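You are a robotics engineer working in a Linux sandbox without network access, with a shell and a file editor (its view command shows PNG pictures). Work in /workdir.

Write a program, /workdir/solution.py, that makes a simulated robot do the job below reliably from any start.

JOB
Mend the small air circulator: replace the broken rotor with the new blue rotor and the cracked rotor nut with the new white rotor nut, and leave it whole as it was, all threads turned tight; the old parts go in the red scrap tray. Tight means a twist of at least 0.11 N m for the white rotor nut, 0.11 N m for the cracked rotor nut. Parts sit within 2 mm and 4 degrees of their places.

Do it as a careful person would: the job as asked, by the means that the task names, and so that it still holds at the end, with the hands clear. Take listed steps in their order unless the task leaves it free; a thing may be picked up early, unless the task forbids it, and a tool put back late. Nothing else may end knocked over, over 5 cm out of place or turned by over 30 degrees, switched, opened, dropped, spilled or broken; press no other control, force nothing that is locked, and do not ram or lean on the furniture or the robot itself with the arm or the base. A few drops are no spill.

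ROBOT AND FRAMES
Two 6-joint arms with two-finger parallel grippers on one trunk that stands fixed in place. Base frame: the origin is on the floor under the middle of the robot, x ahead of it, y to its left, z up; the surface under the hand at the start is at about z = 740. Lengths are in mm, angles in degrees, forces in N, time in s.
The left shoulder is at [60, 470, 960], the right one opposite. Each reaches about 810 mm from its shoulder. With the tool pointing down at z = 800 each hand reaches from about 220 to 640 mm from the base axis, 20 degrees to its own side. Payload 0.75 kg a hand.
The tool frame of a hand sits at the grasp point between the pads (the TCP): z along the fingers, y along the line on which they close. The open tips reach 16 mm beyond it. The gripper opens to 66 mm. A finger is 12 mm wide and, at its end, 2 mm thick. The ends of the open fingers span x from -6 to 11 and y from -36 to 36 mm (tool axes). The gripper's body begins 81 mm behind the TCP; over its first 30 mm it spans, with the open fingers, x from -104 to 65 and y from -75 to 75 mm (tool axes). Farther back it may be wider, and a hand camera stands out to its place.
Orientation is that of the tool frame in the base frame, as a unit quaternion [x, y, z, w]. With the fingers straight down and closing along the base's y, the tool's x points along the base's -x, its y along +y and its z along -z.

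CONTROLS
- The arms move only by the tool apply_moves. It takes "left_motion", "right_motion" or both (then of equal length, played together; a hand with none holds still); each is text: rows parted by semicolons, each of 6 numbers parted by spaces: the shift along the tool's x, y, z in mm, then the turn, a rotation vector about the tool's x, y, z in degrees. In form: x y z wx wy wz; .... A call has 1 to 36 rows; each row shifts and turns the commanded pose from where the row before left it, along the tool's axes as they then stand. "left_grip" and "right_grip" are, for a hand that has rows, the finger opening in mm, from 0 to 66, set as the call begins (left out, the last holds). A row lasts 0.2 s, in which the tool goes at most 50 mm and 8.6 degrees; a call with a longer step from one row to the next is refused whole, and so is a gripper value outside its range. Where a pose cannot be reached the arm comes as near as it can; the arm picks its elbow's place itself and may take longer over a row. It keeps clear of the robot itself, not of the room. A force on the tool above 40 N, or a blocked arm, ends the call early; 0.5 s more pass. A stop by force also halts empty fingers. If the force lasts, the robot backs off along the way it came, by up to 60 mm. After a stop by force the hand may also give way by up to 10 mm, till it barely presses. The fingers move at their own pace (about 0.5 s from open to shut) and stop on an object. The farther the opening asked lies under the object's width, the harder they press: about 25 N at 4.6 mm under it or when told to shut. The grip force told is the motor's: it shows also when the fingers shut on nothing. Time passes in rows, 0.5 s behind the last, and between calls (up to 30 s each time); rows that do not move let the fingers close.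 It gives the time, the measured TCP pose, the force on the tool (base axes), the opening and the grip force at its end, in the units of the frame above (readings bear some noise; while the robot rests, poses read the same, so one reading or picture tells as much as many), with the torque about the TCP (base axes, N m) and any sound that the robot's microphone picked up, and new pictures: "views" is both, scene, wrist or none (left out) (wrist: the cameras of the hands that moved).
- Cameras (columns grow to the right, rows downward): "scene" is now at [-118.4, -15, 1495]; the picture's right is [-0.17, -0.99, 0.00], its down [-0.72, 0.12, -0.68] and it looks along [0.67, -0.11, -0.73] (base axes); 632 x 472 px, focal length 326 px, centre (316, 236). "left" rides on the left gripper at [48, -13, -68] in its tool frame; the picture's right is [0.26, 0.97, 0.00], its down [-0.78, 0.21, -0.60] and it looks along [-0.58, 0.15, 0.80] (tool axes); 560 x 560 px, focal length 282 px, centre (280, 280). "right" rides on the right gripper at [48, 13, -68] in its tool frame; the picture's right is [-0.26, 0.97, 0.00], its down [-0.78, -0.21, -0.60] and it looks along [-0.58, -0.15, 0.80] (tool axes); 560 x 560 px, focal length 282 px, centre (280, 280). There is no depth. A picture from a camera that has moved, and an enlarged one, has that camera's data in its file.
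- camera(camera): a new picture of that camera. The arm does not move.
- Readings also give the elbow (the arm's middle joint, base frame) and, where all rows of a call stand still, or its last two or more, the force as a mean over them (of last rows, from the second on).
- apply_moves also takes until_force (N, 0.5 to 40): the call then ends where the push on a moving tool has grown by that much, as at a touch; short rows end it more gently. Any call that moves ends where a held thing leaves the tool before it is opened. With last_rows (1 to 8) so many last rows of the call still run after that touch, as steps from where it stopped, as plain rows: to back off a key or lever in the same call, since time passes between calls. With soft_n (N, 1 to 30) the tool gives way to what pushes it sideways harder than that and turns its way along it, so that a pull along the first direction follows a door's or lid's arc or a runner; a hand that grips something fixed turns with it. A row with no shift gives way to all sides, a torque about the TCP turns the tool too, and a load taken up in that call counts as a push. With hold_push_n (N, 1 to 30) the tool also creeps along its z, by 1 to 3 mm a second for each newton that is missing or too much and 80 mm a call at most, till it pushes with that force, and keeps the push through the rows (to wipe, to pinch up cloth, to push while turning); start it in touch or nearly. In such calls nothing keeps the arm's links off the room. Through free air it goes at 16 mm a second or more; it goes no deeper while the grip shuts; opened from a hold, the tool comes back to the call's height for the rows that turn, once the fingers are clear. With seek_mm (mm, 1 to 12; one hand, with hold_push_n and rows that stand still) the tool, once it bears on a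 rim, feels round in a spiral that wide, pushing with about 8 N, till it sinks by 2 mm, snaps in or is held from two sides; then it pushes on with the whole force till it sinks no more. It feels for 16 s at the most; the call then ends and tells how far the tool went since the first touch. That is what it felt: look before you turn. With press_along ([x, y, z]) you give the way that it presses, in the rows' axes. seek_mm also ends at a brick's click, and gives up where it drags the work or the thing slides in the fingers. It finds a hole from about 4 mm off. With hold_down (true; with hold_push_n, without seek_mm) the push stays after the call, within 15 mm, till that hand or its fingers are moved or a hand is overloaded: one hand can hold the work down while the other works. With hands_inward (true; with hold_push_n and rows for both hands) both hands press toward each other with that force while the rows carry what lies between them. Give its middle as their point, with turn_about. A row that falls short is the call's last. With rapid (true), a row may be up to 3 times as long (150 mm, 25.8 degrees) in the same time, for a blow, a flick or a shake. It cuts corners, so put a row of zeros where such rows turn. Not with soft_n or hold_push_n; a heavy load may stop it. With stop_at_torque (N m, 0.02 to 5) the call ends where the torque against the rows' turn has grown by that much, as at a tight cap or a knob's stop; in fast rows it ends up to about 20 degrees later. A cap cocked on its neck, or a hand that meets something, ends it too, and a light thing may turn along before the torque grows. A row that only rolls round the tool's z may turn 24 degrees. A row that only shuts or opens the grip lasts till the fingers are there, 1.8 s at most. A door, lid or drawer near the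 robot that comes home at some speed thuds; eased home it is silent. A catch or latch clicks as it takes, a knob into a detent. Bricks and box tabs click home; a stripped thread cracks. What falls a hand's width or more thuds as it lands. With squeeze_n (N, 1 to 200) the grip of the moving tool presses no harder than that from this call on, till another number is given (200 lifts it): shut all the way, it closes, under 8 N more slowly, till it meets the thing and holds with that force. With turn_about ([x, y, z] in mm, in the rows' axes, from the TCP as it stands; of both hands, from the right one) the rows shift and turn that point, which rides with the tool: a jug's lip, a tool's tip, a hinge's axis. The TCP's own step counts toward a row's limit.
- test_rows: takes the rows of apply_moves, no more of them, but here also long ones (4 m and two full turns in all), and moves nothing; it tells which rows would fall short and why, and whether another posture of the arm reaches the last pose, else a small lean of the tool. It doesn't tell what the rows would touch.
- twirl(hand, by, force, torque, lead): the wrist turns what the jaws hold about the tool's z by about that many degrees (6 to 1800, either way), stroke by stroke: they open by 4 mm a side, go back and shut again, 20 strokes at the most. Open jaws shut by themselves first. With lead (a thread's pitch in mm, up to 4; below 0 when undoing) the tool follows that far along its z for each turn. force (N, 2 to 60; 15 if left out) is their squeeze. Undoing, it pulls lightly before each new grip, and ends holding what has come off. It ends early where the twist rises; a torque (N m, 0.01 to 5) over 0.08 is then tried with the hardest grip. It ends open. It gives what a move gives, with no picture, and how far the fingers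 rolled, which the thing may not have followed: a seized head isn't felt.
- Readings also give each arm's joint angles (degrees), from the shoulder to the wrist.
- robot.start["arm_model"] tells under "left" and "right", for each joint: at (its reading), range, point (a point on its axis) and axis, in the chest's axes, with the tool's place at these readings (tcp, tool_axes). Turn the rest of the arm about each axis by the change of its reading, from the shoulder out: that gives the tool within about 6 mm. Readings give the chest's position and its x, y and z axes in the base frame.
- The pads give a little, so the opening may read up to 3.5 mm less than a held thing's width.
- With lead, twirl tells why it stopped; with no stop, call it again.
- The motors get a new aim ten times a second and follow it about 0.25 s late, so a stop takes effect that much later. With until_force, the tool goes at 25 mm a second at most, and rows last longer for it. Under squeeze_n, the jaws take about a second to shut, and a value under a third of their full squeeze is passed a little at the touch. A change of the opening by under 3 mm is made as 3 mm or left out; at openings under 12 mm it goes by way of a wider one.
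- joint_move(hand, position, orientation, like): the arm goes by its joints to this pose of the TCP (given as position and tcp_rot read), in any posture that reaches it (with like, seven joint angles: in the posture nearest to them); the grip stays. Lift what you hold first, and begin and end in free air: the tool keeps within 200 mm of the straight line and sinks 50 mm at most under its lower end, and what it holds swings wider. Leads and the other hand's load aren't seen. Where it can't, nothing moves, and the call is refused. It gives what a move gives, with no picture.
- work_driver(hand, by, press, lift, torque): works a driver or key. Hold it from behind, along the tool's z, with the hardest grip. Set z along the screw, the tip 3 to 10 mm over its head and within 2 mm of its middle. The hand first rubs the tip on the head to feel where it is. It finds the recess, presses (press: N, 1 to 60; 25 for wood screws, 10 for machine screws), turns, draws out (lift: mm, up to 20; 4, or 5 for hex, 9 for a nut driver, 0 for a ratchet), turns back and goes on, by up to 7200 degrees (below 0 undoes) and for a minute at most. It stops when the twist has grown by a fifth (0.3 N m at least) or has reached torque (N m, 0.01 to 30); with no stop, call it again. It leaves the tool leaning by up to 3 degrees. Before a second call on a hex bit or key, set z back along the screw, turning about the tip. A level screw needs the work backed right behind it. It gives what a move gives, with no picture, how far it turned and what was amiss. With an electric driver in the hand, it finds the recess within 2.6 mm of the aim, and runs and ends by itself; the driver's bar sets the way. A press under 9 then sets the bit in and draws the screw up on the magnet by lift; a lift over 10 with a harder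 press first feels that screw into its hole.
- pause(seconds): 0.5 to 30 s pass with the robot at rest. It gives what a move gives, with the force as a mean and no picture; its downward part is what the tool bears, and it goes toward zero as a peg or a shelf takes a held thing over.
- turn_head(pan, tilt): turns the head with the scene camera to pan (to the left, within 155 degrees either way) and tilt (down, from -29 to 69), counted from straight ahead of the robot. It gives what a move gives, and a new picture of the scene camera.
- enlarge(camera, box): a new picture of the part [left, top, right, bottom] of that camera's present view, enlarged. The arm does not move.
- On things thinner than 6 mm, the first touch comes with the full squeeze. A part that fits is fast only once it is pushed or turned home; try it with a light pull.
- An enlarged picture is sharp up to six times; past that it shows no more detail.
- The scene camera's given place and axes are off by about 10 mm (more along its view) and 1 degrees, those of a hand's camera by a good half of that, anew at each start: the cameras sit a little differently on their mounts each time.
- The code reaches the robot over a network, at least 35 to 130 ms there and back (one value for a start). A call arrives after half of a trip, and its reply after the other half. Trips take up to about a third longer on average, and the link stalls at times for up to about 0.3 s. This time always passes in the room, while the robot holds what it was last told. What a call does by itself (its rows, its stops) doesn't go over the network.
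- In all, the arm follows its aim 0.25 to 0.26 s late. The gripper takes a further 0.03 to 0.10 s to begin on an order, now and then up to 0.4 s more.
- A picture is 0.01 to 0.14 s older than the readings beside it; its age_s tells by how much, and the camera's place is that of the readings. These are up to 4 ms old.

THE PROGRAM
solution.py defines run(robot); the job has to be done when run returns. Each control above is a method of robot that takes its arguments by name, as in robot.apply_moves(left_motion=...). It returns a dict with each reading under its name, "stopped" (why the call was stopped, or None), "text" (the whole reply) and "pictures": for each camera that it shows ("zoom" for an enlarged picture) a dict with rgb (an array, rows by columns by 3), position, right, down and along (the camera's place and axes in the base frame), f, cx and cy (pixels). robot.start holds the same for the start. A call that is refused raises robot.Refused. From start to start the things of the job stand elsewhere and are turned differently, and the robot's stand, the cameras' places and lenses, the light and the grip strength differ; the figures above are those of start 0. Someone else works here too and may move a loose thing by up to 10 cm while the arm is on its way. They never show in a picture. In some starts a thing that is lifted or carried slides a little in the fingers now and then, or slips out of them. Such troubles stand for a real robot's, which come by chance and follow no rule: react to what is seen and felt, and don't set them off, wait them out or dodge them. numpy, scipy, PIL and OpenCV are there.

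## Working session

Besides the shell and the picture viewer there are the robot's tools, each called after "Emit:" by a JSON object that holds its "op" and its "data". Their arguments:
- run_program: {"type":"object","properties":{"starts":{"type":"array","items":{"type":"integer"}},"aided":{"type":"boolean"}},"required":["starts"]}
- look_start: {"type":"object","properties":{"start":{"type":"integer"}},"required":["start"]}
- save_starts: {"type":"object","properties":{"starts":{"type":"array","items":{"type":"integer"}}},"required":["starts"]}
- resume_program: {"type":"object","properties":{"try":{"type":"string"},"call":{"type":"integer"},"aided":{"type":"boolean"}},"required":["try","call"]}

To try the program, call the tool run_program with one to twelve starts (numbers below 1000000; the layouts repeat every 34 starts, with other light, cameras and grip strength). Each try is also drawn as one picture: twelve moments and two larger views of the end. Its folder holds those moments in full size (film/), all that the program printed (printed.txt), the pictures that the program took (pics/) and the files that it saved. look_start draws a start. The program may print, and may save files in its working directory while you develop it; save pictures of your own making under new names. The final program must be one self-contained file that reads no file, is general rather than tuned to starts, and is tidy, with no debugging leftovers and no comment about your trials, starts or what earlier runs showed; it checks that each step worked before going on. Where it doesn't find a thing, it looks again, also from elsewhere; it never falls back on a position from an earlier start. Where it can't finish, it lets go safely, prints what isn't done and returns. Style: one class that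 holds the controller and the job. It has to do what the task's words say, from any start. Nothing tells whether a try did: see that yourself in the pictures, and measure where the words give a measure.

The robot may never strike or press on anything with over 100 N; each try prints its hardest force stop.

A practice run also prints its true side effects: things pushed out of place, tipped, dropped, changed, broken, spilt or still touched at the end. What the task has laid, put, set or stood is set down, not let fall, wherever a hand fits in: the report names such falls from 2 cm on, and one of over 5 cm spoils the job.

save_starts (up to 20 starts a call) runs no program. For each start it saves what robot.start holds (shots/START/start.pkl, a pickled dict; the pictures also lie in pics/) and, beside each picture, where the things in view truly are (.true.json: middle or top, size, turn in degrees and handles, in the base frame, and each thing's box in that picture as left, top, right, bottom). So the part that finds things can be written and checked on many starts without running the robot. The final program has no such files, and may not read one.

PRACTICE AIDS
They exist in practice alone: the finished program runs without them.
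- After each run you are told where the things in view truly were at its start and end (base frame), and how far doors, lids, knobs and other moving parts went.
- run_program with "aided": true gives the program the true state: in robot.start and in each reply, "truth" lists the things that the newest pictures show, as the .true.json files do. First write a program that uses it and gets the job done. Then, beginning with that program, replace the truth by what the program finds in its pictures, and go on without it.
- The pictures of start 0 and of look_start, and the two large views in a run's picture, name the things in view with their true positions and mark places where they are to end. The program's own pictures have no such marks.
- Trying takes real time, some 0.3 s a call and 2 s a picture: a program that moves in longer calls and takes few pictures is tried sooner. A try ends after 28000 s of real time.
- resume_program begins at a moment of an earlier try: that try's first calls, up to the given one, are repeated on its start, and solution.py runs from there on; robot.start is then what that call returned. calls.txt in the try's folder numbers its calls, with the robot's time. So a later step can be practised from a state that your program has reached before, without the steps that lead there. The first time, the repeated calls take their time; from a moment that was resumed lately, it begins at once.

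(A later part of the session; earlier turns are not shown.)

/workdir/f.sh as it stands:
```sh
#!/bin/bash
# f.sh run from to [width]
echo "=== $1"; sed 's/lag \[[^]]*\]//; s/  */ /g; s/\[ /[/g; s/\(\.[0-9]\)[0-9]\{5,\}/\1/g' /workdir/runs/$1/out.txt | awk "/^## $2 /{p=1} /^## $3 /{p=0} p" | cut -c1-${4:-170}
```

View /workdir/pics/m.png

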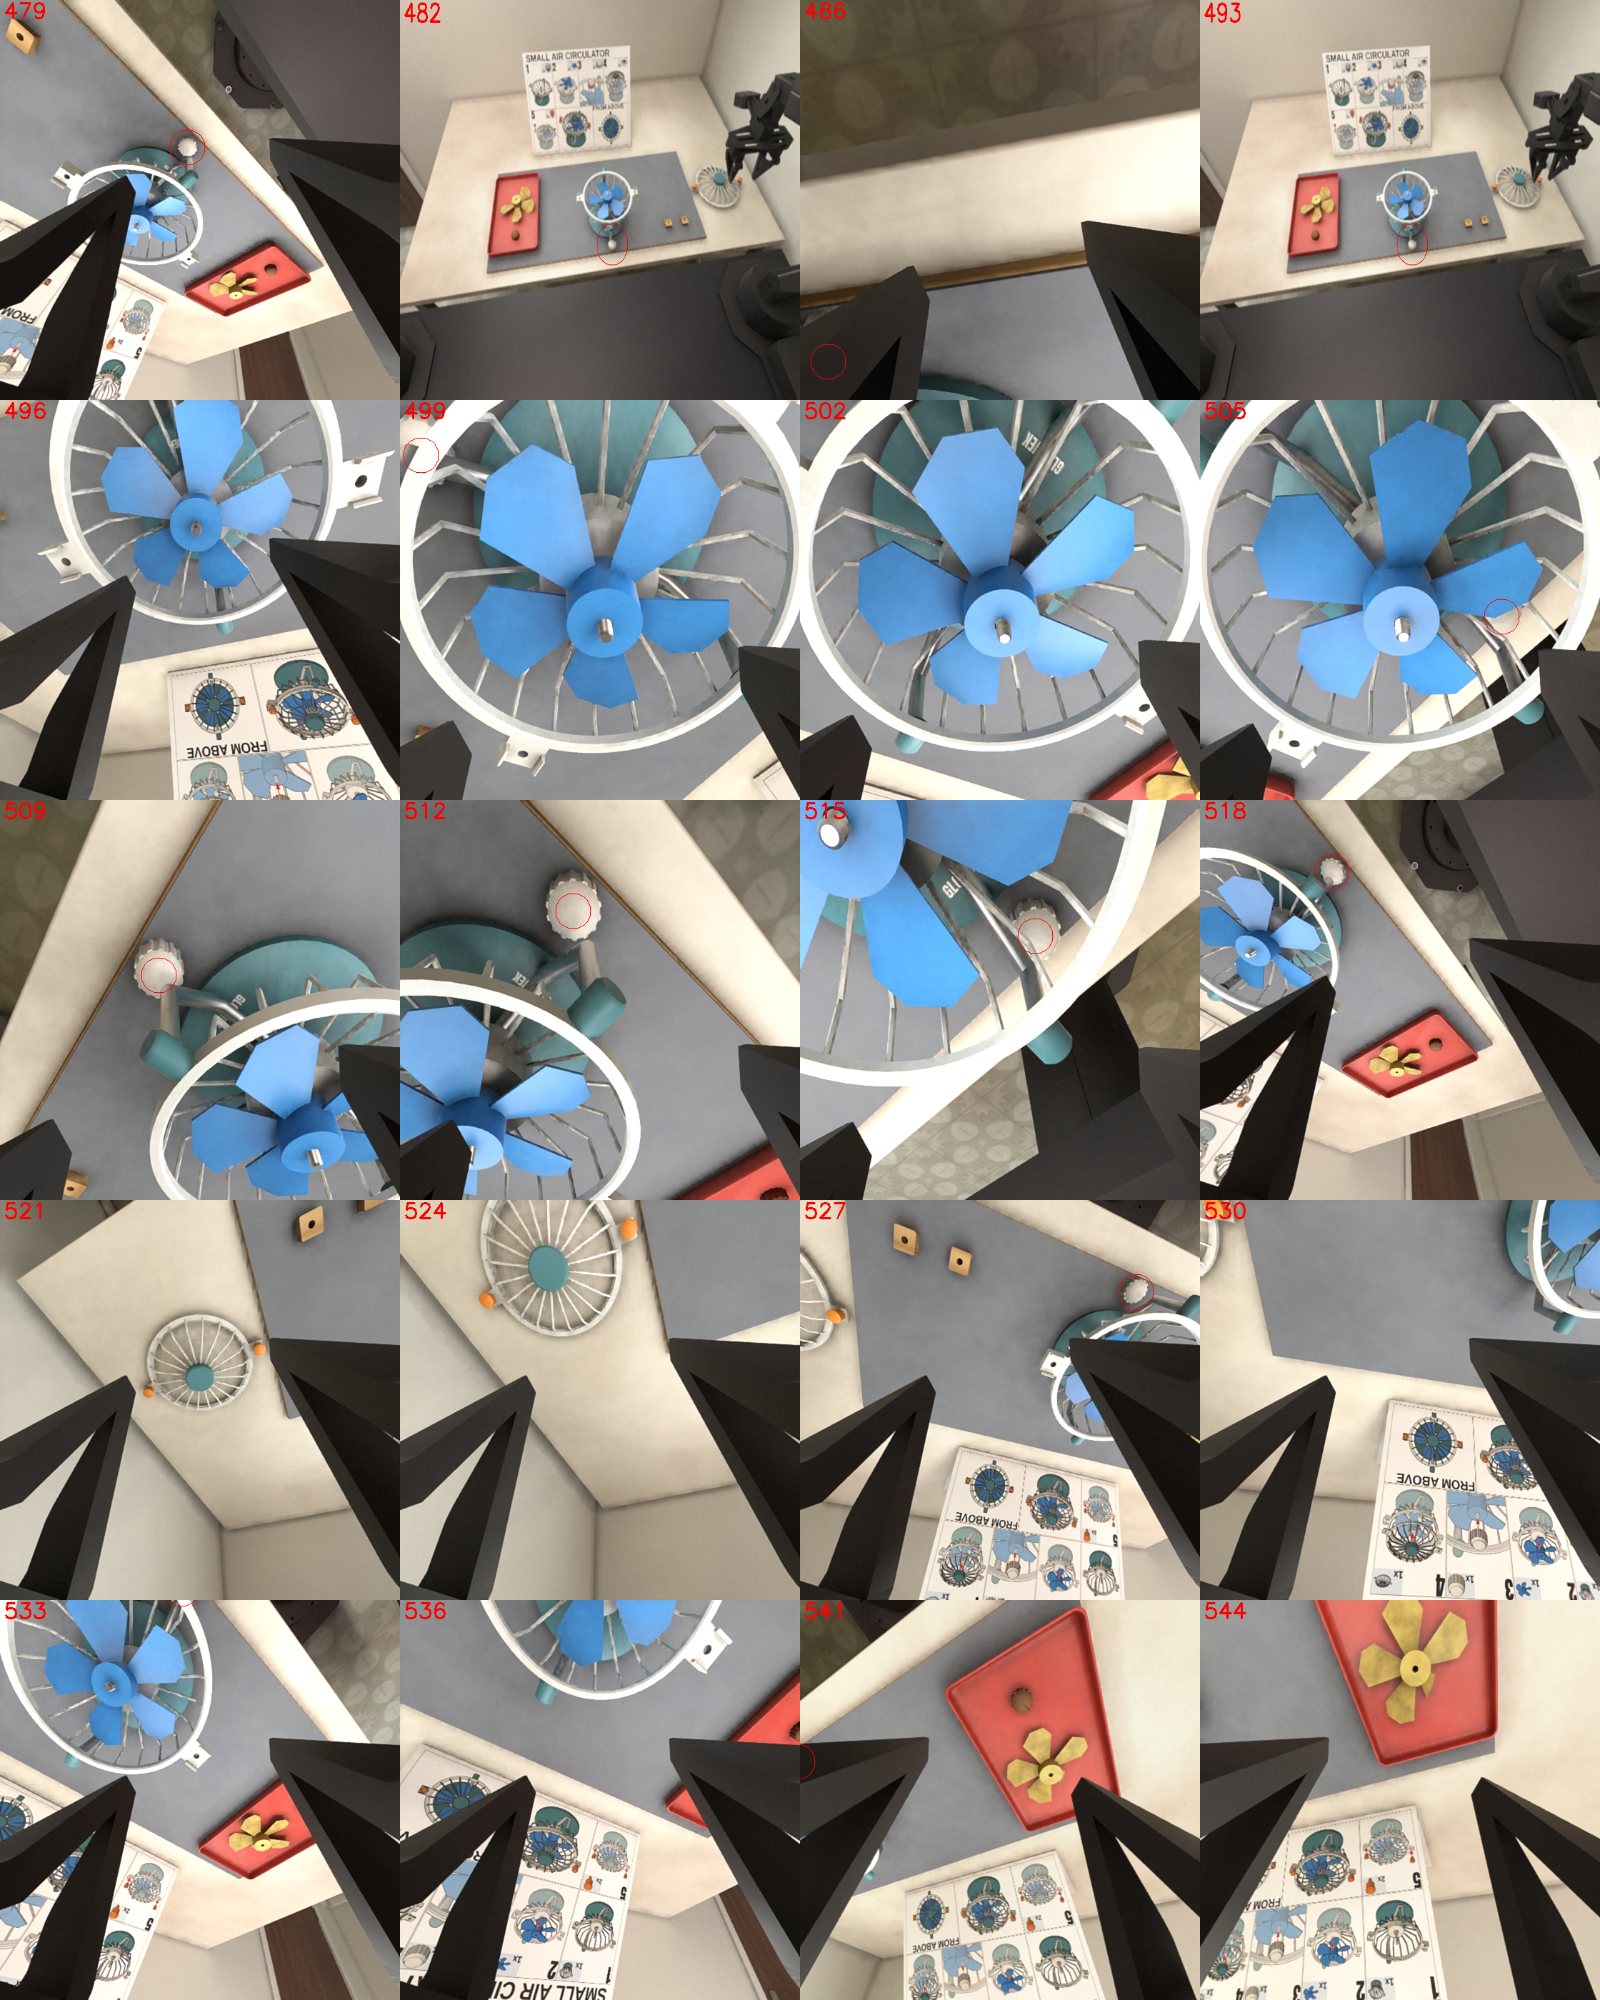

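Emit:
{"op": "run_program", "data": {"starts": [371,372,373,374,375,376,377,378,379,381,394,368], "aided": true}}

```text
start 371: the program ran to its end; ended at 1917 s after 1235 calls; force stops 0; side effects: none; picture: runs/103_start371/film.png
truly, at the start (base frame, mm): blue rotor middle [485.0, 50.0, 763.0], turned 99.0 degrees; front guard middle [520.0, -135.0, 864.0], turned -90.0 degrees; white rotor nut middle [366.0, -328.0, 758.0], turned -154.0 degrees; guard pin middle [520.0, -227.0, 854.0], turned -90.0 degrees; broken rotor middle [513.0, -138.0, 835.0], turned -90.0 degrees; cracked rotor nut middle [520.0, -135.0, 858.0], turned -90.0 degrees; red scrap tray top [500.0, 219.0, 753.0], turned -90.0 degrees; small fan body middle [520.0, -135.0, 804.0], turned -90.0 degrees; red scrap tray middle [500.0, 219.0, 760.0], turned -90.0 degrees; fan parts board middle [500.0, -70.0, 750.0], turned -90.0 degrees
truly, at the end (base frame, mm): blue rotor middle [519.0, -139.0, 835.0], turned 58.0 degrees; front guard middle [517.0, -142.0, 864.0], turned -101.0 degrees; guard pin middle [535.0, -51.0, 854.0], turned -118.0 degrees; guard pin middle [500.0, -232.0, 854.0], turned -112.0 degrees; broken rotor middle [527.0, 208.0, 767.0], turned -41.0 degrees; cracked rotor nut middle [426.0, 216.0, 762.0], turned 8.0 degrees; red scrap tray top [500.0, 219.0, 753.0], turned -90.0 degrees; red scrap tray middle [500.0, 219.0, 760.0], turned -90.0 degrees; small fan body middle [518.0, -141.0, 804.0], turned -101.0 degrees

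start 372: the program ran to its end; ended at 1266 s after 778 calls; force stops 0; side effects: none; picture: runs/103_start372/film.png
truly, at the start (base frame, mm): blue rotor middle [520.0, 39.0, 763.0], turned -90.0 degrees; front guard middle [470.0, -135.0, 864.0], turned -90.0 degrees; white rotor nut middle [292.0, -256.0, 758.0], turned 9.0 degrees; guard pin middle [470.0, -43.0, 854.0], turned -90.0 degrees; guard pin middle [470.0, -227.0, 854.0], turned -90.0 degrees; broken rotor middle [463.0, -138.0, 835.0], turned -90.0 degrees; red scrap tray top [450.0, 219.0, 753.0], turned -90.0 degrees; red scrap tray middle [450.0, 219.0, 760.0], turned -90.0 degrees; fan parts board middle [450.0, -70.0, 750.0], turned -90.0 degrees; small fan body middle [470.0, -135.0, 804.0], turned -90.0 degrees
truly, at the end (base frame, mm): blue rotor middle [468.0, -140.0, 835.0], turned -109.0 degrees; front guard middle [469.0, -137.0, 864.0], turned -98.0 degrees; guard pin middle [481.0, -46.0, 854.0], turned -109.0 degrees; guard pin middle [456.0, -229.0, 854.0], turned -104.0 degrees; broken rotor middle [477.0, 207.0, 767.0], turned -36.0 degrees; cracked rotor nut middle [376.0, 216.0, 762.0], turned 18.0 degrees; red scrap tray top [450.0, 219.0, 753.0], turned -90.0 degrees; red scrap tray middle [450.0, 219.0, 760.0], turned -90.0 degrees; small fan body middle [469.0, -137.0, 804.0], turned -98.0 degrees

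start 373: the program ran to its end; ended at 1888 s after 954 calls; force stops 0; side effects: sf body was pushed out of place; picture: runs/103_start373/film.png
truly, at the start (base frame, mm): blue rotor middle [520.0, 139.0, 763.0], turned -90.0 degrees; front guard middle [470.0, -35.0, 864.0], turned -90.0 degrees; white rotor nut middle [321.0, -5.0, 758.0], turned 66.0 degrees; guard pin middle [470.0, -127.0, 854.0], turned -90.0 degrees; broken rotor middle [463.0, -38.0, 835.0], turned -90.0 degrees; cracked rotor nut middle [470.0, -35.0, 858.0], turned -90.0 degrees; red scrap tray top [450.0, 319.0, 753.0], turned -90.0 degrees; small fan body middle [470.0, -35.0, 804.0], turned -90.0 degrees; fan parts board middle [450.0, 30.0, 750.0], turned -90.0 degrees; red scrap tray middle [450.0, 319.0, 760.0], turned -90.0 degrees
truly, at the end (base frame, mm): blue rotor middle [397.0, -123.0, 835.0], turned -133.0 degrees; front guard middle [452.0, -455.0, 761.0], turned -90.0 degrees; white rotor nut middle [309.0, -5.0, 758.0], turned 65.0 degrees; guard pin middle [453.0, -362.0, 752.0], turned -102.0 degrees; guard pin middle [452.0, -546.0, 752.0], turned -76.0 degrees; broken rotor middle [476.0, 308.0, 767.0], turned -49.0 degrees; cracked rotor nut middle [376.0, 315.0, 762.0], turned 176.0 degrees; small fan body middle [399.0, -121.0, 804.0], turned -107.0 degrees; fan parts board middle [450.0, 30.0, 750.0], turned -90.0 degrees; red scrap tray middle [450.0, 319.0, 760.0], turned -90.0 degrees; small air circulator leaflet middle [747.0, 52.0, 873.0], turned -95.0 degrees

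start 374: the program ran to its end; ended at 1316 s after 793 calls; force stops 0; side effects: none; picture: runs/103_start374/film.png
truly, at the start (base frame, mm): blue rotor middle [520.0, -61.0, 763.0], turned -90.0 degrees; front guard middle [470.0, -235.0, 864.0], turned -90.0 degrees; white rotor nut middle [326.0, -233.0, 758.0], turned 18.0 degrees; guard pin middle [470.0, -143.0, 854.0], turned -90.0 degrees; guard pin middle [470.0, -327.0, 854.0], turned -90.0 degrees; broken rotor middle [463.0, -238.0, 835.0], turned -90.0 degrees; cracked rotor nut middle [470.0, -235.0, 858.0], turned -90.0 degrees; red scrap tray top [450.0, 119.0, 753.0], turned -90.0 degrees; red scrap tray middle [450.0, 119.0, 760.0], turned -90.0 degrees; small fan body middle [470.0, -235.0, 804.0], turned -90.0 degrees; fan parts board middle [450.0, -170.0, 750.0], turned -90.0 degrees
truly, at the end (base frame, mm): blue rotor middle [462.0, -240.0, 835.0], turned -133.0 degrees; front guard middle [465.0, -237.0, 864.0], turned -88.0 degrees; white rotor nut middle [464.0, -238.0, 858.0], turned 6.0 degrees; guard pin middle [461.0, -146.0, 854.0], turned -99.0 degrees; guard pin middle [467.0, -330.0, 854.0], turned -77.0 degrees; broken rotor middle [474.0, 113.0, 767.0], turned -7.0 degrees; cracked rotor nut middle [372.0, 117.0, 762.0], turned 4.0 degrees; red scrap tray top [450.0, 119.0, 753.0], turned -90.0 degrees; small fan body middle [464.0, -238.0, 804.0], turned -88.0 degrees; fan parts board middle [450.0, -170.0, 750.0], turned -90.0 degrees; red scrap tray middle [450.0, 119.0, 760.0], turned -90.0 degrees

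start 375: the program ran to its end; ended at 1983 s after 1123 calls; force stops 6, the hardest at 48 N; side effects: none; picture: runs/103_start375/film.png
truly, at the start (base frame, mm): blue rotor middle [470.0, 89.0, 763.0], turned -90.0 degrees; front guard middle [420.0, -85.0, 864.0], turned -90.0 degrees; white rotor nut middle [379.0, -235.0, 758.0], turned -95.0 degrees; guard pin middle [420.0, 7.0, 854.0], turned -90.0 degrees; guard pin middle [420.0, -177.0, 854.0], turned -90.0 degrees; broken rotor middle [413.0, -88.0, 835.0], turned -90.0 degrees; cracked rotor nut middle [420.0, -85.0, 858.0], turned -90.0 degrees; red scrap tray top [400.0, 269.0, 753.0], turned -90.0 degrees; fan parts board middle [400.0, -20.0, 750.0], turned -90.0 degrees; small fan body middle [420.0, -85.0, 804.0], turned -90.0 degrees; red scrap tray middle [400.0, 269.0, 760.0], turned -90.0 degrees; small air circulator leaflet middle [699.0, -115.0, 873.0], turned -93.0 degrees
truly, at the end (base frame, mm): blue rotor middle [417.0, -89.0, 835.0], turned -134.0 degrees; front guard middle [419.0, -87.0, 864.0], turned -87.0 degrees; white rotor nut middle [419.0, -86.0, 858.0], turned -37.0 degrees; guard pin middle [414.0, 5.0, 854.0], turned 104.0 degrees; guard pin middle [423.0, -178.0, 854.0], turned -76.0 degrees; broken rotor middle [418.0, 264.0, 767.0], turned -93.0 degrees; cracked rotor nut middle [325.0, 266.0, 762.0], turned 43.0 degrees; red scrap tray top [400.0, 269.0, 753.0], turned -90.0 degrees; red scrap tray middle [400.0, 269.0, 760.0], turned -90.0 degrees; small fan body middle [419.0, -86.0, 804.0], turned -87.0 degrees

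start 376: the program ran to its end; ended at 1416 s after 850 calls; force stops 2, the hardest at 42 N; side effects: none; picture: runs/103_start376/film.png
truly, at the start (base frame, mm): blue rotor middle [520.0, -11.0, 763.0], turned -90.0 degrees; front guard middle [470.0, -185.0, 864.0], turned -90.0 degrees; white rotor nut middle [290.0, -371.0, 758.0], turned 149.0 degrees; guard pin middle [470.0, -93.0, 854.0], turned -90.0 degrees; guard pin middle [470.0, -277.0, 854.0], turned -90.0 degrees; broken rotor middle [463.0, -188.0, 835.0], turned -90.0 degrees; cracked rotor nut middle [470.0, -185.0, 858.0], turned -90.0 degrees; red scrap tray top [450.0, 169.0, 753.0], turned -90.0 degrees; red scrap tray middle [450.0, 169.0, 760.0], turned -90.0 degrees; fan parts board middle [450.0, -120.0, 750.0], turned -90.0 degrees; small fan body middle [470.0, -185.0, 804.0], turned -90.0 degrees
truly, at the end (base frame, mm): blue rotor middle [459.0, -193.0, 835.0], turned -130.0 degrees; front guard middle [461.0, -190.0, 864.0], turned -84.0 degrees; guard pin middle [452.0, -99.0, 854.0], turned -73.0 degrees; guard pin middle [471.0, -282.0, 854.0], turned -77.0 degrees; broken rotor middle [474.0, 160.0, 767.0], turned -36.0 degrees; cracked rotor nut middle [375.0, 165.0, 762.0], turned 13.0 degrees; red scrap tray top [450.0, 169.0, 753.0], turned -90.0 degrees; small fan body middle [461.0, -190.0, 804.0], turned -84.0 degrees; red scrap tray middle [450.0, 169.0, 760.0], turned -90.0 degrees; fan parts board middle [450.0, -120.0, 750.0], turned -90.0 degrees

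start 377: the program ran to its end; ended at 1243 s after 735 calls; force stops 8, the hardest at 47 N; side effects: sf body was pushed out of place; picture: runs/103_start377/film.png
truly, at the start (base frame, mm): blue rotor middle [470.0, -11.0, 763.0], turned -90.0 degrees; front guard middle [420.0, -185.0, 864.0], turned -90.0 degrees; white rotor nut middle [393.0, -373.0, 758.0], turned -152.0 degrees; guard pin middle [420.0, -93.0, 854.0], turned -90.0 degrees; guard pin middle [420.0, -277.0, 854.0], turned -90.0 degrees; broken rotor middle [413.0, -188.0, 835.0], turned -90.0 degrees; cracked rotor nut middle [420.0, -185.0, 858.0], turned -90.0 degrees; red scrap tray top [400.0, 169.0, 753.0], turned -90.0 degrees; red scrap tray middle [400.0, 169.0, 760.0], turned -90.0 degrees; fan parts board middle [400.0, -120.0, 750.0], turned -90.0 degrees; small fan body middle [420.0, -185.0, 804.0], turned -90.0 degrees; small air circulator leaflet middle [711.0, -205.0, 873.0], turned -84.0 degrees
truly, at the end (base frame, mm): blue rotor middle [306.0, -275.0, 835.0], turned -132.0 degrees; front guard middle [400.0, -603.0, 761.0], turned -90.0 degrees; white rotor nut middle [291.0, -66.0, 758.0], turned 165.0 degrees; guard pin middle [401.0, -511.0, 752.0], turned -104.0 degrees; guard pin middle [401.0, -695.0, 752.0], turned -99.0 degrees; broken rotor middle [427.0, 159.0, 767.0], turned -35.0 degrees; cracked rotor nut middle [327.0, 164.0, 762.0], turned 18.0 degrees; red scrap tray top [400.0, 169.0, 753.0], turned -90.0 degrees; fan parts board middle [400.0, -120.0, 750.0], turned -90.0 degrees; small fan body middle [308.0, -272.0, 804.0], turned -98.0 degrees; small air circulator leaflet middle [711.0, -205.0, 873.0], turned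 -84.0 degrees; red scrap tray middle [400.0, 169.0, 760.0], turned -90.0 degrees

start 378: the program ran to its end; ended at 1662 s after 936 calls; force stops 0; side effects: none; picture: runs/103_start378/film.png
truly, at the start (base frame, mm): blue rotor middle [570.0, -61.0, 763.0], turned -90.0 degrees; front guard middle [520.0, -235.0, 864.0], turned -90.0 degrees; white rotor nut middle [428.0, -437.0, 758.0], turned -89.0 degrees; guard pin middle [520.0, -327.0, 854.0], turned -90.0 degrees; broken rotor middle [513.0, -238.0, 835.0], turned -90.0 degrees; cracked rotor nut middle [520.0, -235.0, 858.0], turned -90.0 degrees; red scrap tray top [500.0, 119.0, 753.0], turned -90.0 degrees; small fan body middle [520.0, -235.0, 804.0], turned -90.0 degrees; red scrap tray middle [500.0, 119.0, 760.0], turned -90.0 degrees; fan parts board middle [500.0, -170.0, 750.0], turned -90.0 degrees
truly, at the end (base frame, mm): blue rotor middle [514.0, -238.0, 835.0], turned -112.0 degrees; front guard middle [515.0, -235.0, 864.0], turned -92.0 degrees; guard pin middle [519.0, -144.0, 854.0], turned -81.0 degrees; guard pin middle [512.0, -327.0, 854.0], turned -103.0 degrees; broken rotor middle [524.0, 110.0, 767.0], turned -39.0 degrees; cracked rotor nut middle [421.0, 116.0, 762.0], turned -1.0 degrees; red scrap tray top [500.0, 119.0, 753.0], turned -90.0 degrees; small fan body middle [515.0, -235.0, 804.0], turned -92.0 degrees; fan parts board middle [500.0, -170.0, 750.0], turned -90.0 degrees

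start 379: the program ran to its end; ended at 1292 s after 796 calls; force stops 0; side effects: none; picture: runs/103_start379/film.png
truly, at the start (base frame, mm): blue rotor middle [520.0, 39.0, 763.0], turned -90.0 degrees; front guard middle [470.0, -135.0, 864.0], turned -90.0 degrees; white rotor nut middle [303.0, -200.0, 758.0], turned 144.0 degrees; guard pin middle [470.0, -227.0, 854.0], turned -90.0 degrees; broken rotor middle [463.0, -138.0, 835.0], turned -90.0 degrees; cracked rotor nut middle [470.0, -135.0, 858.0], turned -90.0 degrees; red scrap tray top [450.0, 219.0, 753.0], turned -90.0 degrees; red scrap tray middle [450.0, 219.0, 760.0], turned -90.0 degrees; fan parts board middle [450.0, -70.0, 750.0], turned -90.0 degrees; small fan body middle [470.0, -135.0, 804.0], turned -90.0 degrees
truly, at the end (base frame, mm): blue rotor middle [467.0, -144.0, 835.0], turned -130.0 degrees; front guard middle [469.0, -141.0, 864.0], turned -95.0 degrees; white rotor nut middle [469.0, -141.0, 858.0], turned 139.0 degrees; guard pin middle [477.0, -50.0, 854.0], turned -99.0 degrees; guard pin middle [461.0, -233.0, 854.0], turned -34.0 degrees; broken rotor middle [474.0, 208.0, 767.0], turned -36.0 degrees; cracked rotor nut middle [373.0, 217.0, 762.0], turned 18.0 degrees; red scrap tray top [450.0, 219.0, 753.0], turned -90.0 degrees; red scrap tray middle [450.0, 219.0, 760.0], turned -90.0 degrees; small fan body middle [469.0, -141.0, 804.0], turned -95.0 degrees

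start 381: the program ran to its end; ended at 1262 s after 739 calls; force stops 0; side effects: none; picture: runs/103_start381/film.png
truly, at the start (base frame, mm): blue rotor middle [520.0, 139.0, 763.0], turned -90.0 degrees; front guard middle [470.0, -35.0, 864.0], turned -90.0 degrees; white rotor nut middle [310.0, -227.0, 758.0], turned 81.0 degrees; guard pin middle [470.0, 57.0, 854.0], turned -90.0 degrees; guard pin middle [470.0, -127.0, 854.0], turned -90.0 degrees; broken rotor middle [463.0, -38.0, 835.0], turned -90.0 degrees; red scrap tray top [450.0, 319.0, 753.0], turned -90.0 degrees; small fan body middle [470.0, -35.0, 804.0], turned -90.0 degrees; fan parts board middle [450.0, 30.0, 750.0], turned -90.0 degrees; red scrap tray middle [450.0, 319.0, 760.0], turned -90.0 degrees
truly, at the end (base frame, mm): blue rotor middle [458.0, -40.0, 835.0], turned -157.0 degrees; front guard middle [461.0, -39.0, 864.0], turned -81.0 degrees; white rotor nut middle [460.0, -39.0, 858.0], turned 42.0 degrees; guard pin middle [446.0, 52.0, 854.0], turned -77.0 degrees; guard pin middle [475.0, -130.0, 854.0], turned -72.0 degrees; broken rotor middle [470.0, 310.0, 767.0], turned -75.0 degrees; cracked rotor nut middle [377.0, 314.0, 762.0], turned -144.0 degrees; red scrap tray top [450.0, 319.0, 753.0], turned -90.0 degrees; red scrap tray middle [450.0, 319.0, 760.0], turned -90.0 degrees

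start 394: the program ran to its end; ended at 1233 s after 758 calls; force stops 0; side effects: none; picture: runs/103_start394/film.png
truly, at the start (base frame, mm): blue rotor middle [499.0, 98.0, 763.0], turned -90.0 degrees; front guard middle [470.0, -85.0, 864.0], turned -90.0 degrees; white rotor nut middle [335.0, -107.0, 758.0], turned -148.0 degrees; guard pin middle [470.0, 7.0, 854.0], turned -90.0 degrees; guard pin middle [470.0, -177.0, 854.0], turned -90.0 degrees; broken rotor middle [463.0, -88.0, 835.0], turned -90.0 degrees; red scrap tray top [450.0, 269.0, 753.0], turned -90.0 degrees; small fan body middle [470.0, -85.0, 804.0], turned -90.0 degrees; fan parts board middle [450.0, -20.0, 750.0], turned -90.0 degrees; red scrap tray middle [450.0, 269.0, 760.0], turned -90.0 degrees
truly, at the end (base frame, mm): blue rotor middle [463.0, -94.0, 835.0], turned -133.0 degrees; front guard middle [466.0, -92.0, 864.0], turned -94.0 degrees; white rotor nut middle [465.0, -92.0, 858.0], turned -162.0 degrees; guard pin middle [473.0, 0.0, 854.0], turned -129.0 degrees; guard pin middle [458.0, -184.0, 854.0], turned -84.0 degrees; broken rotor middle [475.0, 267.0, 767.0], turned -108.0 degrees; cracked rotor nut middle [378.0, 262.0, 762.0], turned 51.0 degrees; red scrap tray top [450.0, 269.0, 753.0], turned -90.0 degrees; red scrap tray middle [450.0, 269.0, 760.0], turned -90.0 degrees

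start 368: the program ran to its end; ended at 1299 s after 786 calls; force stops 0; side effects: none; picture: runs/103_start368/film.png
truly, at the start (base frame, mm): blue rotor middle [520.0, 89.0, 763.0], turned -90.0 degrees; front guard middle [470.0, -85.0, 864.0], turned -90.0 degrees; white rotor nut middle [483.0, -222.0, 758.0], turned -46.0 degrees; guard pin middle [470.0, 7.0, 854.0], turned -90.0 degrees; guard pin middle [470.0, -177.0, 854.0], turned -90.0 degrees; broken rotor middle [463.0, -88.0, 835.0], turned -90.0 degrees; red scrap tray top [450.0, 269.0, 753.0], turned -90.0 degrees; small fan body middle [470.0, -85.0, 804.0], turned -90.0 degrees; fan parts board middle [450.0, -20.0, 750.0], turned -90.0 degrees; red scrap tray middle [450.0, 269.0, 760.0], turned -90.0 degrees; small air circulator leaflet middle [758.0, -16.0, 873.0], turned -87.0 degrees
truly, at the end (base frame, mm): blue rotor middle [467.0, -88.0, 835.0], turned 153.0 degrees; front guard middle [470.0, -89.0, 864.0], turned -92.0 degrees; white rotor nut middle [470.0, -89.0, 858.0], turned -171.0 degrees; guard pin middle [473.0, 3.0, 854.0], turned -104.0 degrees; guard pin middle [467.0, -181.0, 854.0], turned -108.0 degrees; broken rotor middle [485.0, 264.0, 767.0], turned 69.0 degrees; cracked rotor nut middle [374.0, 263.0, 762.0], turned 52.0 degrees; red scrap tray top [450.0, 269.0, 753.0], turned -90.0 degrees; red scrap tray middle [450.0, 269.0, 760.0], turned -90.0 degrees
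```

```bash
cd /workdir && for d in runs/103_*; do echo "=== $d"; grep -E "BLOCK|SLIDE|^While|STOP|GAVE|LOSE" $d/out.txt | sed 's/  */ /g; s/\[ /[/g' | cut -c1-150 | head -22; done
```

```text
=== runs/103_start368
 BLOCK blue rotor (array([50., 176., 0.]), 110)
 SLIDE 356 [-0.7 0.2 -0.2] y0.2 t0.1 to [-101.9 -96.5 -0.2] got [-103.1 -98.5 0.1] y-0.5 t0.1
 SLIDE 398 [-103.1 -98.5 0.1] y-0.5 t0.1 to [-0.7 0.2 -0.2] got [-0.2 -2.6 -0.1] y-1.1 t0.1
 BLOCK white rotor nut (array([16., -138., 0.]), 110)
 SLIDE 469 [-0.2 -2.2 0. ] y-1.1 t0.1 to [-101.7 -98.6 0. ] got [-104. -100.8 0.1] y-1.3 t0.1
 SLIDE 506 [-104. -100.8 0.1] y-1.3 t0.1 to [-0.2 -2.2 0. ] got [0.7 -3.7 -0. ] y-1.6 t0.0
=== runs/103_start371
 BLOCK blue rotor (array([-34., 180., 0.]), 110)
 SLIDE 369 [-0.8 -0. -0.1] y-0.0 t0.0 to [-113.9 -82.6 -0.1] got [-115.1 -85.3 0.1] y-1.4 t0.0
 SLIDE 414 [-115.1 -85.3 0.1] y-1.4 t0.0 to [-0.8 -0. -0.1] got [0.8 -1.7 -0. ] y-4.1 t0.0
 BLOCK white rotor nut (array([-148.5, -194.5, 0. ]), 110)
 SLIDE 488 [0.7 -1.6 -0. ] y-4.1 t0.1 to [-112.7 -83.7 -0. ] got [-113.8 -85.4 0.2] y-6.5 t0.0
 SLIDE 523 [-113.8 -85.4 0.2] y-6.5 t0.0 to [0.7 -1.6 -0. ] got [-0.5 -3.3 -0.1] y-8.7 t0.1
While fitting the guard: the guard pin isn't seen where it should be.
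While fitting the guard: the guard pin isn't seen where it should be.
While fitting the guard: the guard pin isn't seen where it should be.
While fitting the guard: the guard pin isn't seen where it should be.
=== runs/103_start372
 BLOCK blue rotor (array([52., 174., 0.]), 70)
 SLIDE 346 [-0.1 0.1 0. ] y-0.0 t0.1 to [-77.9 -62.7 0. ] got [-80.8 -65.8 0.2] y-2.9 t0.1
 SLIDE 383 [-80.8 -65.8 0.2] y-2.9 t0.1 to [-0.1 0.1 0. ] got [-0.3 -2.6 -0.1] y-5.9 t0.1
 BLOCK white rotor nut (array([-172.5, -120. , 0. ]), 50)
 SLIDE 448 [-0.2 -2.1 0.1] y-5.8 t0.0 to [-47. -39.6 0.1] got [-49.6 -41.6 0.1] y-6.5 t0.1
 SLIDE 482 [-49.6 -41.6 0.1] y-6.5 t0.1 to [-0.2 -2.1 0.1] got [-1.8 -2.9 -0.1] y-6.5 t0.1
=== runs/103_start373
While putting the cracked rotor nut in the tray: the right arm can't reach a place it needs.
 STOP 259 apply_moves stopped in row 12 (right hand): the held thing left the tool; the commanded pose is now the measured one
 LOSE cracked rotor nut [-154.6 -208. 182.6] y28.3 t8.9
While putting the cracked rotor nut in the tray: the cracked rotor nut slipped out of the fingers.
While putting the cracked rotor nut in the tray: the fingers met something on the way to the cracked rotor nut.
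While putting the cracked rotor nut in the tray: the fan isn't seen where it should be.
 STOP 361 apply_moves stopped in row 11 (right hand): the held thing left the tool; the commanded pose is now the measured one
 LOSE cracked rotor nut [-161.6 78.1 28.8] y49.4 t0.2
While putting the cracked rotor nut in the tray: the cracked rotor nut slipped out of the fingers.
 BLOCK blue rotor (array([50., 176., 0.]), 90)
 SLIDE 455 [-3.6 -10. -0.1] y-9.2 t0.4 to [-72.5 -82.5 -0.1] got [-74.2 -85.2 -0.1] y-11.8 t0.1
 SLIDE 495 [-74.2 -85.2 -0.1] y-11.8 t0.1 to [-3.6 -10. -0.1] got [-3. -10.2 -0.1] y-15.3 t0.0
 BLOCK white rotor nut (array([-145.5, 30. , 0. ]), 90)
 SLIDE 561 [-3. -10. -0.] y-15.3 t0.0 to [-71.9 -82.4 -0. ] got [-72.4 -84.2 0. ] y-16.6 t0.1
 SLIDE 599 [-72.4 -84.2 0. ] y-16.6 t0.1 to [-3. -10. -0.] got [-3.1 -11.3 0.1] y-16.6 t0.0
While screwing the white nut on tight: the right hand finds no way to hold the white rotor nut.
 SLIDE 623 [-3.5 -11.3 -0.2] y-16.6 t0.1 to [-72.5 -83.6 -0.2] got [-73.6 -84.2 0.1] y-16.8 t0.1
 SLIDE 665 [-73.6 -84.2 0.1] y-16.8 t0.1 to [-3.5 -11.3 -0.2] got [-2.8 -11.3 -0. ] y-16.5 t0.0
While screwing the white nut on tight: the right hand finds no way to hold the white rotor nut.
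 SLIDE 691 [-2.5 -11.4 0.1] y-16.5 t0.0 to [-71.6 -83.7 0.1] got [-72.7 -85.8 -0.2] y-17.0 t0.1
 SLIDE 730 [-72.7 -85.8 -0.2] y-17.0 t0.1 to [-2.5 -11.4 0.1] got [-2.4 -12.2 -0. ] y-16.7 t0.0
While screwing the white nut on tight: the right hand finds no way to hold the white rotor nut.
=== runs/103_start374
 BLOCK blue rotor (array([50., 174., 0.]), 50)
 SLIDE 347 [0.1 -0.1 -0.1] y-0.1 t0.1 to [-69.4 -39.7 -0.1] got [-75.1 -41.1 0.2] y1.9 t0.0
 SLIDE 380 [-75.1 -41.1 0.2] y1.9 t0.0 to [0.1 -0.1 -0.1] got [-3.3 -0.9 0.1] y2.6 t0.0
 BLOCK white rotor nut (array([-139.5, 2. , 0. ]), 70)
 SLIDE 446 [-3.3 -1. 0.2] y2.6 t0.0 to [83.5 48.7 0.2] got [83.2 47.6 -0.1] y2.2 t0.0
 SLIDE 481 [83.2 47.6 -0.1] y2.2 t0.0 to [-3.3 -1. 0.2] got [-5.2 -2.9 0.2] y2.2 t0.0
=== runs/103_start375
While taking off the guard: the fingers met something on the way to the guard pin.
 BLOCK blue rotor (array([50., 176., 0.]), 70)
 SLIDE 381 [-0.3 -0.2 -0. ] y-0.1 t0.5 to [-68. -73.8 -0. ] got [-69.1 -73.3 0.1] y1.3 t0.1
 SLIDE 419 [-69.1 -73.3 0.1] y1.3 t0.1 to [-0.3 -0.2 -0. ] got [-1. -0.7 0.1] y2.1 t0.1
 BLOCK white rotor nut (array([-37.5, -152.5, 0. ]), 90)
 SLIDE 486 [-0.8 -0.6 -0.2] y2.1 t0.1 to [80.5 87.6 -0.2] got [81.6 87.7 -0.2] y2.0 t0.0
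 SLIDE 523 [81.6 87.7 -0.2] y2.0 t0.0 to [-0.8 -0.6 -0.2] got [-0.4 1.1 -0.1] y2.0 t0.2
While fitting the guard: a pin is missing from the guard.
While fitting the guard: the fingers met something on the way to the guard pin.
 STOP 817 apply_moves stopped in row 1 (right hand): the force on the tool passed its limit at 40 N (the readings are from after the
 STOP 824 apply_moves stopped in row 6 (right hand): the force on the tool passed its limit at 48 N (the readings are from after the
While fitting the guard: the fingers met something on the way to the guard pin.
 STOP 889 apply_moves stopped in row 2 (right hand): the force on the tool passed its limit at 44 N (the readings are from after the
 STOP 891 apply_moves stopped in row 3 (right hand): the force on the tool passed its limit at 48 N (the readings are from after the
 STOP 894 apply_moves stopped in row 3 (right hand): the force on the tool passed its limit at 41 N (the readings are from after the
While fitting the guard: the fingers met something on the way to the guard pin.
 STOP 943 apply_moves stopped in row 6 (right hand): the force on the tool passed its limit at 47 N (the readings are from after the
=== runs/103_start376
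 BLOCK blue rotor (array([50., 174., 0.]), 110)
 SLIDE 335 [-0.2 0.1 -0.2] y0.0 t0.1 to [-115.4 -79.4 -0.2] got [-120.2 -81.7 -0.1] y0.7 t0.1
 SLIDE 371 [-120.2 -81.7 -0.1] y0.7 t0.1 to [-0.2 0.1 -0.2] got [-3.4 -0.8 0. ] y1.9 t0.1
 BLOCK white rotor nut (array([-175., -186., 0.]), 110)
 SLIDE 439 [-3.2 -0.8 0. ] y1.9 t0.0 to [-118.3 -80.5 0. ] got [-121.8 -81.9 -0.1] y4.6 t0.0
 STOP 466 apply_moves stopped in row 9 (right hand): the force on the tool passed its limit at 40 N (the readings are from after the
 SLIDE 482 [-121.8 -81.9 -0.1] y4.6 t0.0 to [-3.2 -0.8 0. ] got [-3.2 -0.8 0.1] y4.8 t0.0
While screwing the white nut on tight: the fan isn't seen where it should be.
 STOP 498 apply_moves stopped in row 10 (right hand): the force on the tool passed its limit at 42 N (the readings are from after th
 SLIDE 514 [-119.2 -81.2 -0. ] y6.4 t0.0 to [-3.2 -0.8 0. ] got [-3.2 -0.8 0.3] y6.5 t0.1
While screwing the white nut on tight: the fan isn't seen where it should be.
 SLIDE 536 [-114.5 -78.3 0.2] y7.0 t0.0 to [-3.2 -0.8 0. ] got [-6.2 -3.2 0. ] y7.4 t0.1
While screwing the white nut on tight: the white rotor nut isn't where it was seen.
=== runs/103_start377
 BLOCK blue rotor (array([52., 174., 0.]), 110)
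 SLIDE 347 [0. 0.4 -0. ] y-0.1 t0.1 to [-111.1 -84.7 -0. ] got [-112.6 -89.9 0.3] y-2.4 t0.0
 SLIDE 394 [-112.6 -89.9 0.3] y-2.4 t0.0 to [0. 0.4 -0. ] got [-3.7 -3.4 -0. ] y-7.5 t0.1
 BLOCK white rotor nut (array([-23.5, -188. , 0. ]), 110)
 SLIDE 459 [-3.6 -3.1 0. ] y-7.4 t0.1 to [-114.8 -88.2 0. ] got [-117.4 -90.9 0. ] y-7.3 t0.0
 STOP 490 apply_moves stopped in row 9 (right hand): the force on the tool passed its limit at 44 N (the readings are from after the
 SLIDE 506 [-117.4 -90.9 0. ] y-7.3 t0.0 to [-3.6 -3.1 0. ] got [-3.6 -3.1 0.1] y-7.2 t0.0
While screwing the white nut on tight: the fan isn't seen where it should be.
 STOP 522 apply_moves stopped in row 9 (right hand): the force on the tool passed its limit at 44 N (the readings are from after the
 SLIDE 538 [-117.3 -90.8 0.2] y-7.2 t0.0 to [-3.6 -3.1 0. ] got [-3.6 -3.1 -0. ] y-7.2 t0.0
While screwing the white nut on tight: the fan isn't seen where it should be.
 STOP 554 apply_moves stopped in row 10 (right hand): the force on the tool passed its limit at 46 N (the readings are from after th
 SLIDE 570 [-117. -90.7 0.1] y-7.4 t0.1 to [-3.6 -3.1 0. ] got [-3.6 -3.1 -0. ] y-7.3 t0.0
While screwing the white nut on tight: the fan isn't seen where it should be.
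 STOP 586 apply_moves stopped in row 10 (right hand): the force on the tool passed its limit at 47 N (the readings are from after th
 SLIDE 602 [-116.9 -90.4 0.1] y-7.4 t0.0 to [-3.6 -3.1 0. ] got [-3.6 -3.1 -0.1] y-7.3 t0.1
While screwing the white nut on tight: the fan isn't seen where it should be.
 STOP 618 apply_moves stopped in row 10 (right hand): the force on the tool passed its limit at 46 N (the readings are from after th
 SLIDE 634 [-113.2 -87.9 0.3] y-7.3 t0.0 to [-3.6 -3.1 0. ] got [-3.6 -3.1 -0.2] y-7.3 t0.1
While screwing the white nut on tight: the fan isn't seen where it should be.
 STOP 654 apply_moves stopped in row 9 (right hand): the force on the tool passed its limit at 44 N (the readings are from after the
 SLIDE 670 [-112.5 -87.3 0.2] y-7.6 t0.0 to [-3.6 -3.1 0. ] got [-3.6 -3.1 -0. ] y-7.6 t0.0
=== runs/103_start378
 SLIDE 169 [0.2 0.5 -0.1] y0.4 t0.1 to [-53.5 -26.4 -0.1] got [-55.3 -28.2 0.3] y-0.4 t0.0
 SLIDE 384 [-55.2 -27.6 -0.1] y-0.4 t0.1 to [0.2 0.5 -0.1] got [0.9 1.5 0.2] y-0.7 t0.0
 BLOCK blue rotor (array([52., 176., 0.]), 110)
 SLIDE 476 [0.7 1.4 -0.1] y-0.7 t0.1 to [-124.4 -61.5 -0.1] got [-127.2 -62.4 0.3] y-0.4 t0.1
 SLIDE 510 [-127.2 -62.4 0.3] y-0.4 t0.1 to [0.7 1.4 -0.1] got [-0.2 1.2 0.3] y-0.5 t0.0
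 BLOCK white rotor nut (array([-89.5, -204.5, 0. ]), 90)
 SLIDE 574 [0. 1.1 0.1] y-0.6 t0.0 to [-107.2 -52.8 0.1] got [-108.3 -53.8 0.2] y-0.7 t0.0
While screwing the white nut on tight: there is no room for the hand at the white rotor nut.
 SLIDE 604 [-108.4 -53.7 0.1] y-0.8 t0.0 to [0. 1.1 0.1] got [-2.4 1.2 0. ] y-0.6 t0.0
While screwing the white nut on tight: the right hand finds no way to hold the white rotor nut.
 SLIDE 628 [-2.2 1.1 -0.1] y-0.6 t0.0 to [-109.3 -53. -0.1] got [-112.6 -55.3 0.1] y-0.6 t0.0
 SLIDE 661 [-112.6 -55.3 0.1] y-0.6 t0.0 to [-2.2 1.1 -0.1] got [-3.6 -0.6 -0. ] y-0.8 t0.1
=== runs/103_start379
 BLOCK blue rotor (array([50., 174., 0.]), 50)
 SLIDE 358 [0.2 0.1 0.1] y-0.0 t0.1 to [-61.8 -50.5 0.1] got [-61.4 -54.3 0.1] y-4.0 t0.0
 SLIDE 397 [-61.4 -54.3 0.1] y-4.0 t0.0 to [0.2 0.1 0.1] got [-1.6 -2.9 0.2] y-6.3 t0.0
 BLOCK white rotor nut (array([-161.5, -64. , 0. ]), 70)
 SLIDE 465 [-1.5 -2.7 0.2] y-6.3 t0.0 to [76.1 60.4 0.2] got [75.8 60.8 0.2] y-6.1 t0.1
 SLIDE 500 [75.8 60.8 0.2] y-6.1 t0.1 to [-1.5 -2.7 0.2] got [-1.5 -3.9 0. ] y-6.3 t0.0
=== runs/103_start381
 BLOCK blue rotor (array([50., 172., 0.]), 110)
 SLIDE 343 [-0.3 -2.3 0. ] y-0.1 t0.2 to [-95.9 -104.6 0. ] got [-100.4 -103.8 0.1] y1.4 t0.1
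 SLIDE 380 [-100.4 -103.8 0.1] y1.4 t0.1 to [-0.3 -2.3 0. ] got [0.4 -1.3 0.2] y2.6 t0.0
 BLOCK white rotor nut (array([-149.5, -222.5, 0. ]), 110)
 SLIDE 440 [-0.2 -1.2 -0.2] y2.6 t0.1 to [-95.6 -103.6 -0.2] got [-96.6 -105.2 -0. ] y2.1 t0.0
 SLIDE 478 [-96.6 -105.2 -0. ] y2.1 t0.0 to [-0.2 -1.2 -0.2] got [0.7 -1.8 0.1] y2.0 t0.1
=== runs/103_start394
 BLOCK blue rotor (array([28., 184., 0.]), 50)
 SLIDE 339 [0.1 -0.4 0.1] y0.3 t0.2 to [-58.1 -55.3 0.1] got [-61.3 -57.6 0. ] y-0.7 t0.0
 SLIDE 385 [-61.3 -57.6 0. ] y-0.7 t0.0 to [0.1 -0.4 0.1] got [-1.3 -2.2 0. ] y-1.3 t0.1
 BLOCK white rotor nut (array([-131.5, -22.5, 0. ]), 70)
 SLIDE 448 [-1.1 -2.3 0.1] y-1.3 t0.0 to [71.7 66.3 0.1] got [73.5 66.3 0.1] y-1.4 t0.1
 SLIDE 493 [73.5 66.3 0.1] y-1.4 t0.1 to [-1.1 -2.3 0.1] got [-1.1 -3.7 0.4] y-2.0 t0.1
```

```bash
cd /workdir && ./f.sh 103_start377 5 6 200 | head -48
```

```text
=== 103_start377
## 5 screwing the white nut on tight
 444 loc fan's rim h96 s0.91 o0 [-3.4 -3.4 -0.2] y-7.4 t0.1 T [-4, -3, 0] y-7 t0
 444 loc fan h136 s0.95 o0 [-3.4 -3.4 -0.2] y-7.5 t0.0 T [-4, -3, 0] y-7 t0
 survey 444 [-3.4 -3.4 -0.2] y-7.5 t0.0
 shut 452 pt [-65.7 -51.1 91.5] F [-1.5 -1.4 0.2] Mz -0.05 gap 4.8
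 459 loc fan's rim h94 s0.89 o0 [-117.4 -90.8 0.1] y-7.5 t0.1 T [-117, -91, 0] y-7 t0
 459 loc fan h137 s0.96 o0 [-117.4 -90.9 0. ] y-7.3 t0.0 T [-117, -91, 0] y-7 t0
 survey 459 [-117.4 -90.9 0. ] y-7.3 t0.0
 SLIDE 459 [-3.6 -3.1 0. ] y-7.4 t0.1 to [-114.8 -88.2 0. ] got [-117.4 -90.9 0. ] y-7.3 t0.0
 459 approach right white rotor nut hd 106 lean 5 roll 0
 464 loc white rotor nut h55 s0.82 o0 [-27.1 -188.6 0.1] y-0.0 t0.0 T [-27, -188, 0] y-62 t0
 469 lower [-26.5 -189. 11.3] to 8.3/1: 9.2/0.9 8.3/1.2 [-27.9 -188.9]
 shut 470 pt [-27.7 -188.9 8.3] F [-3.2 -2. 5.3] Mz 0.03 gap 24.0
 475 hold white rotor nut h33 s0.80 o0 d [0.1 -0.4 -0. ] [-1.2 -0.2 1. ] [-128.5 120.8 29. ] y-47.0 t0.7 T [-129, 120, 29] y255 t0
 482 loc fan's rim h99 s0.91 o0 [-117.3 -90.9 0.1] y-7.3 t0.1 T [-117, -91, 0] y-7 t0
 482 loc fan h137 s0.94 o0 [-117.3 -90.9 0.1] y-7.2 t0.0 T [-117, -91, 0] y-7 t0
 survey 482 [-117.3 -90.9 0.1] y-7.2 t0.0
 shut 489 pt [-180. -138.2 90.6] F [-2.6 -1. 0.7] Mz 0.05 gap 4.8
 STOP 490 apply_moves stopped in row 9 (right hand): the force on the tool passed its limit at 44 N (the readings are from after the
 497 NOLOC fan's rim h25 s0.17 o0 [35.8 -52.9 -0.1] y-7.2 t0.0 T [-117, -91, 0] y-7 t0
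 500 NOLOC fan's rim h24 s0.17 o0 [21. -20.4 -0.2] y-7.2 t0.0 T [-117, -91, 0] y-7 t0
 503 NOLOC fan's rim h18 s0.16 o0 [5.2 4.3 0.3] y-7.2 t0.0 T [-117, -91, 0] y-7 t0
 506 NOLOC fan's rim h28 s0.20 o0 [20.5 -18.8 0.1] y-7.2 t0.0 T [-117, -91, 0] y-7 t0
 SLIDE 506 [-117.4 -90.9 0. ] y-7.3 t0.0 to [-3.6 -3.1 0. ] got [-3.6 -3.1 0.1] y-7.2 t0.0
 SETBACK 506 []
While screwing the white nut on tight: the fan isn't seen where it should be.
 509 loc fan's rim h172 s0.96 o1 [-117. -90.2 0.3] y-7.2 t0.6 T [-117, -91, 0] y-7 t0
 512 loc fan's rim h96 s0.91 o0 [-117.2 -90.8 0.2] y-7.2 t0.1 T [-117, -91, 0] y-7 t0
 512 loc fan h137 s0.97 o0 [-117.3 -90.8 0.2] y-7.2 t0.0 T [-117, -91, 0] y-7 t0
 survey 512 [-117.3 -90.8 0.2] y-7.2 t0.0
 515 loc fan's rim h98 s0.91 o0 [-117.5 -91.1 -0. ] y-7.2 t0.1 T [-117, -91, 0] y-7 t0
 515 loc fan h136 s0.94 o0 [-117.5 -91.1 -0. ] y-7.2 t0.0 T [-117, -91, 0] y-7 t0
 survey 515 [-117.5 -91.1 -0. ] y-7.2 t0.0
 shut 521 pt [-179.8 -138.3 91.4] F [-2.1 0. 0. ] Mz 0.05 gap 4.8
 STOP 522 apply_moves stopped in row 9 (right hand): the force on the tool passed its limit at 44 N (the readings are from after the
 529 NOLOC fan's rim h21 s0.14 o0 [33.2 -44.2 -0.4] y-7.2 t0.1 T [-117, -91, 0] y-7 t0
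 532 NOLOC fan's rim h22 s0.15 o0 [35.2 -51.8 -0.2] y-7.2 t0.0 T [-117, -91, 0] y-7 t0
 535 NOLOC fan's rim h24 s0.16 o0 [31.7 -49.1 -0. ] y-7.2 t0.1 T [-117, -91, 0] y-7 t0
 538 NOLOC fan's rim h23 s0.16 o0 [33.5 -44.2 -0.2] y-7.2 t0.1 T [-117, -91, 0] y-7 t0
 SLIDE 538 [-117.3 -90.8 0.2] y-7.2 t0.0 to [-3.6 -3.1 0. ] got [-3.6 -3.1 -0. ] y-7.2 t0.0
 SETBACK 538 []
While screwing the white nut on tight: the fan isn't seen where it should be.
 541 loc fan's rim h172 s0.96 o1 [-116.8 -89.8 0.4] y-7.2 t0.7 T [-117, -91, 0] y-7 t0
 544 loc fan's rim h96 s0.91 o0 [-116.9 -90.7 0.1] y-7.2 t0.1 T [-117, -91, 0] y-7 t0
 544 loc fan h137 s0.95 o0 [-117. -90.7 0.1] y-7.4 t0.1 T [-117, -91, 0] y-7 t0
 survey 544 [-117. -90.7 0.1] y-7.4 t0.1
 547 loc fan's rim h99 s0.91 o0 [-116.9 -90.8 -0. ] y-7.4 t0.1 T [-117, -91, 0] y-7 t0
```

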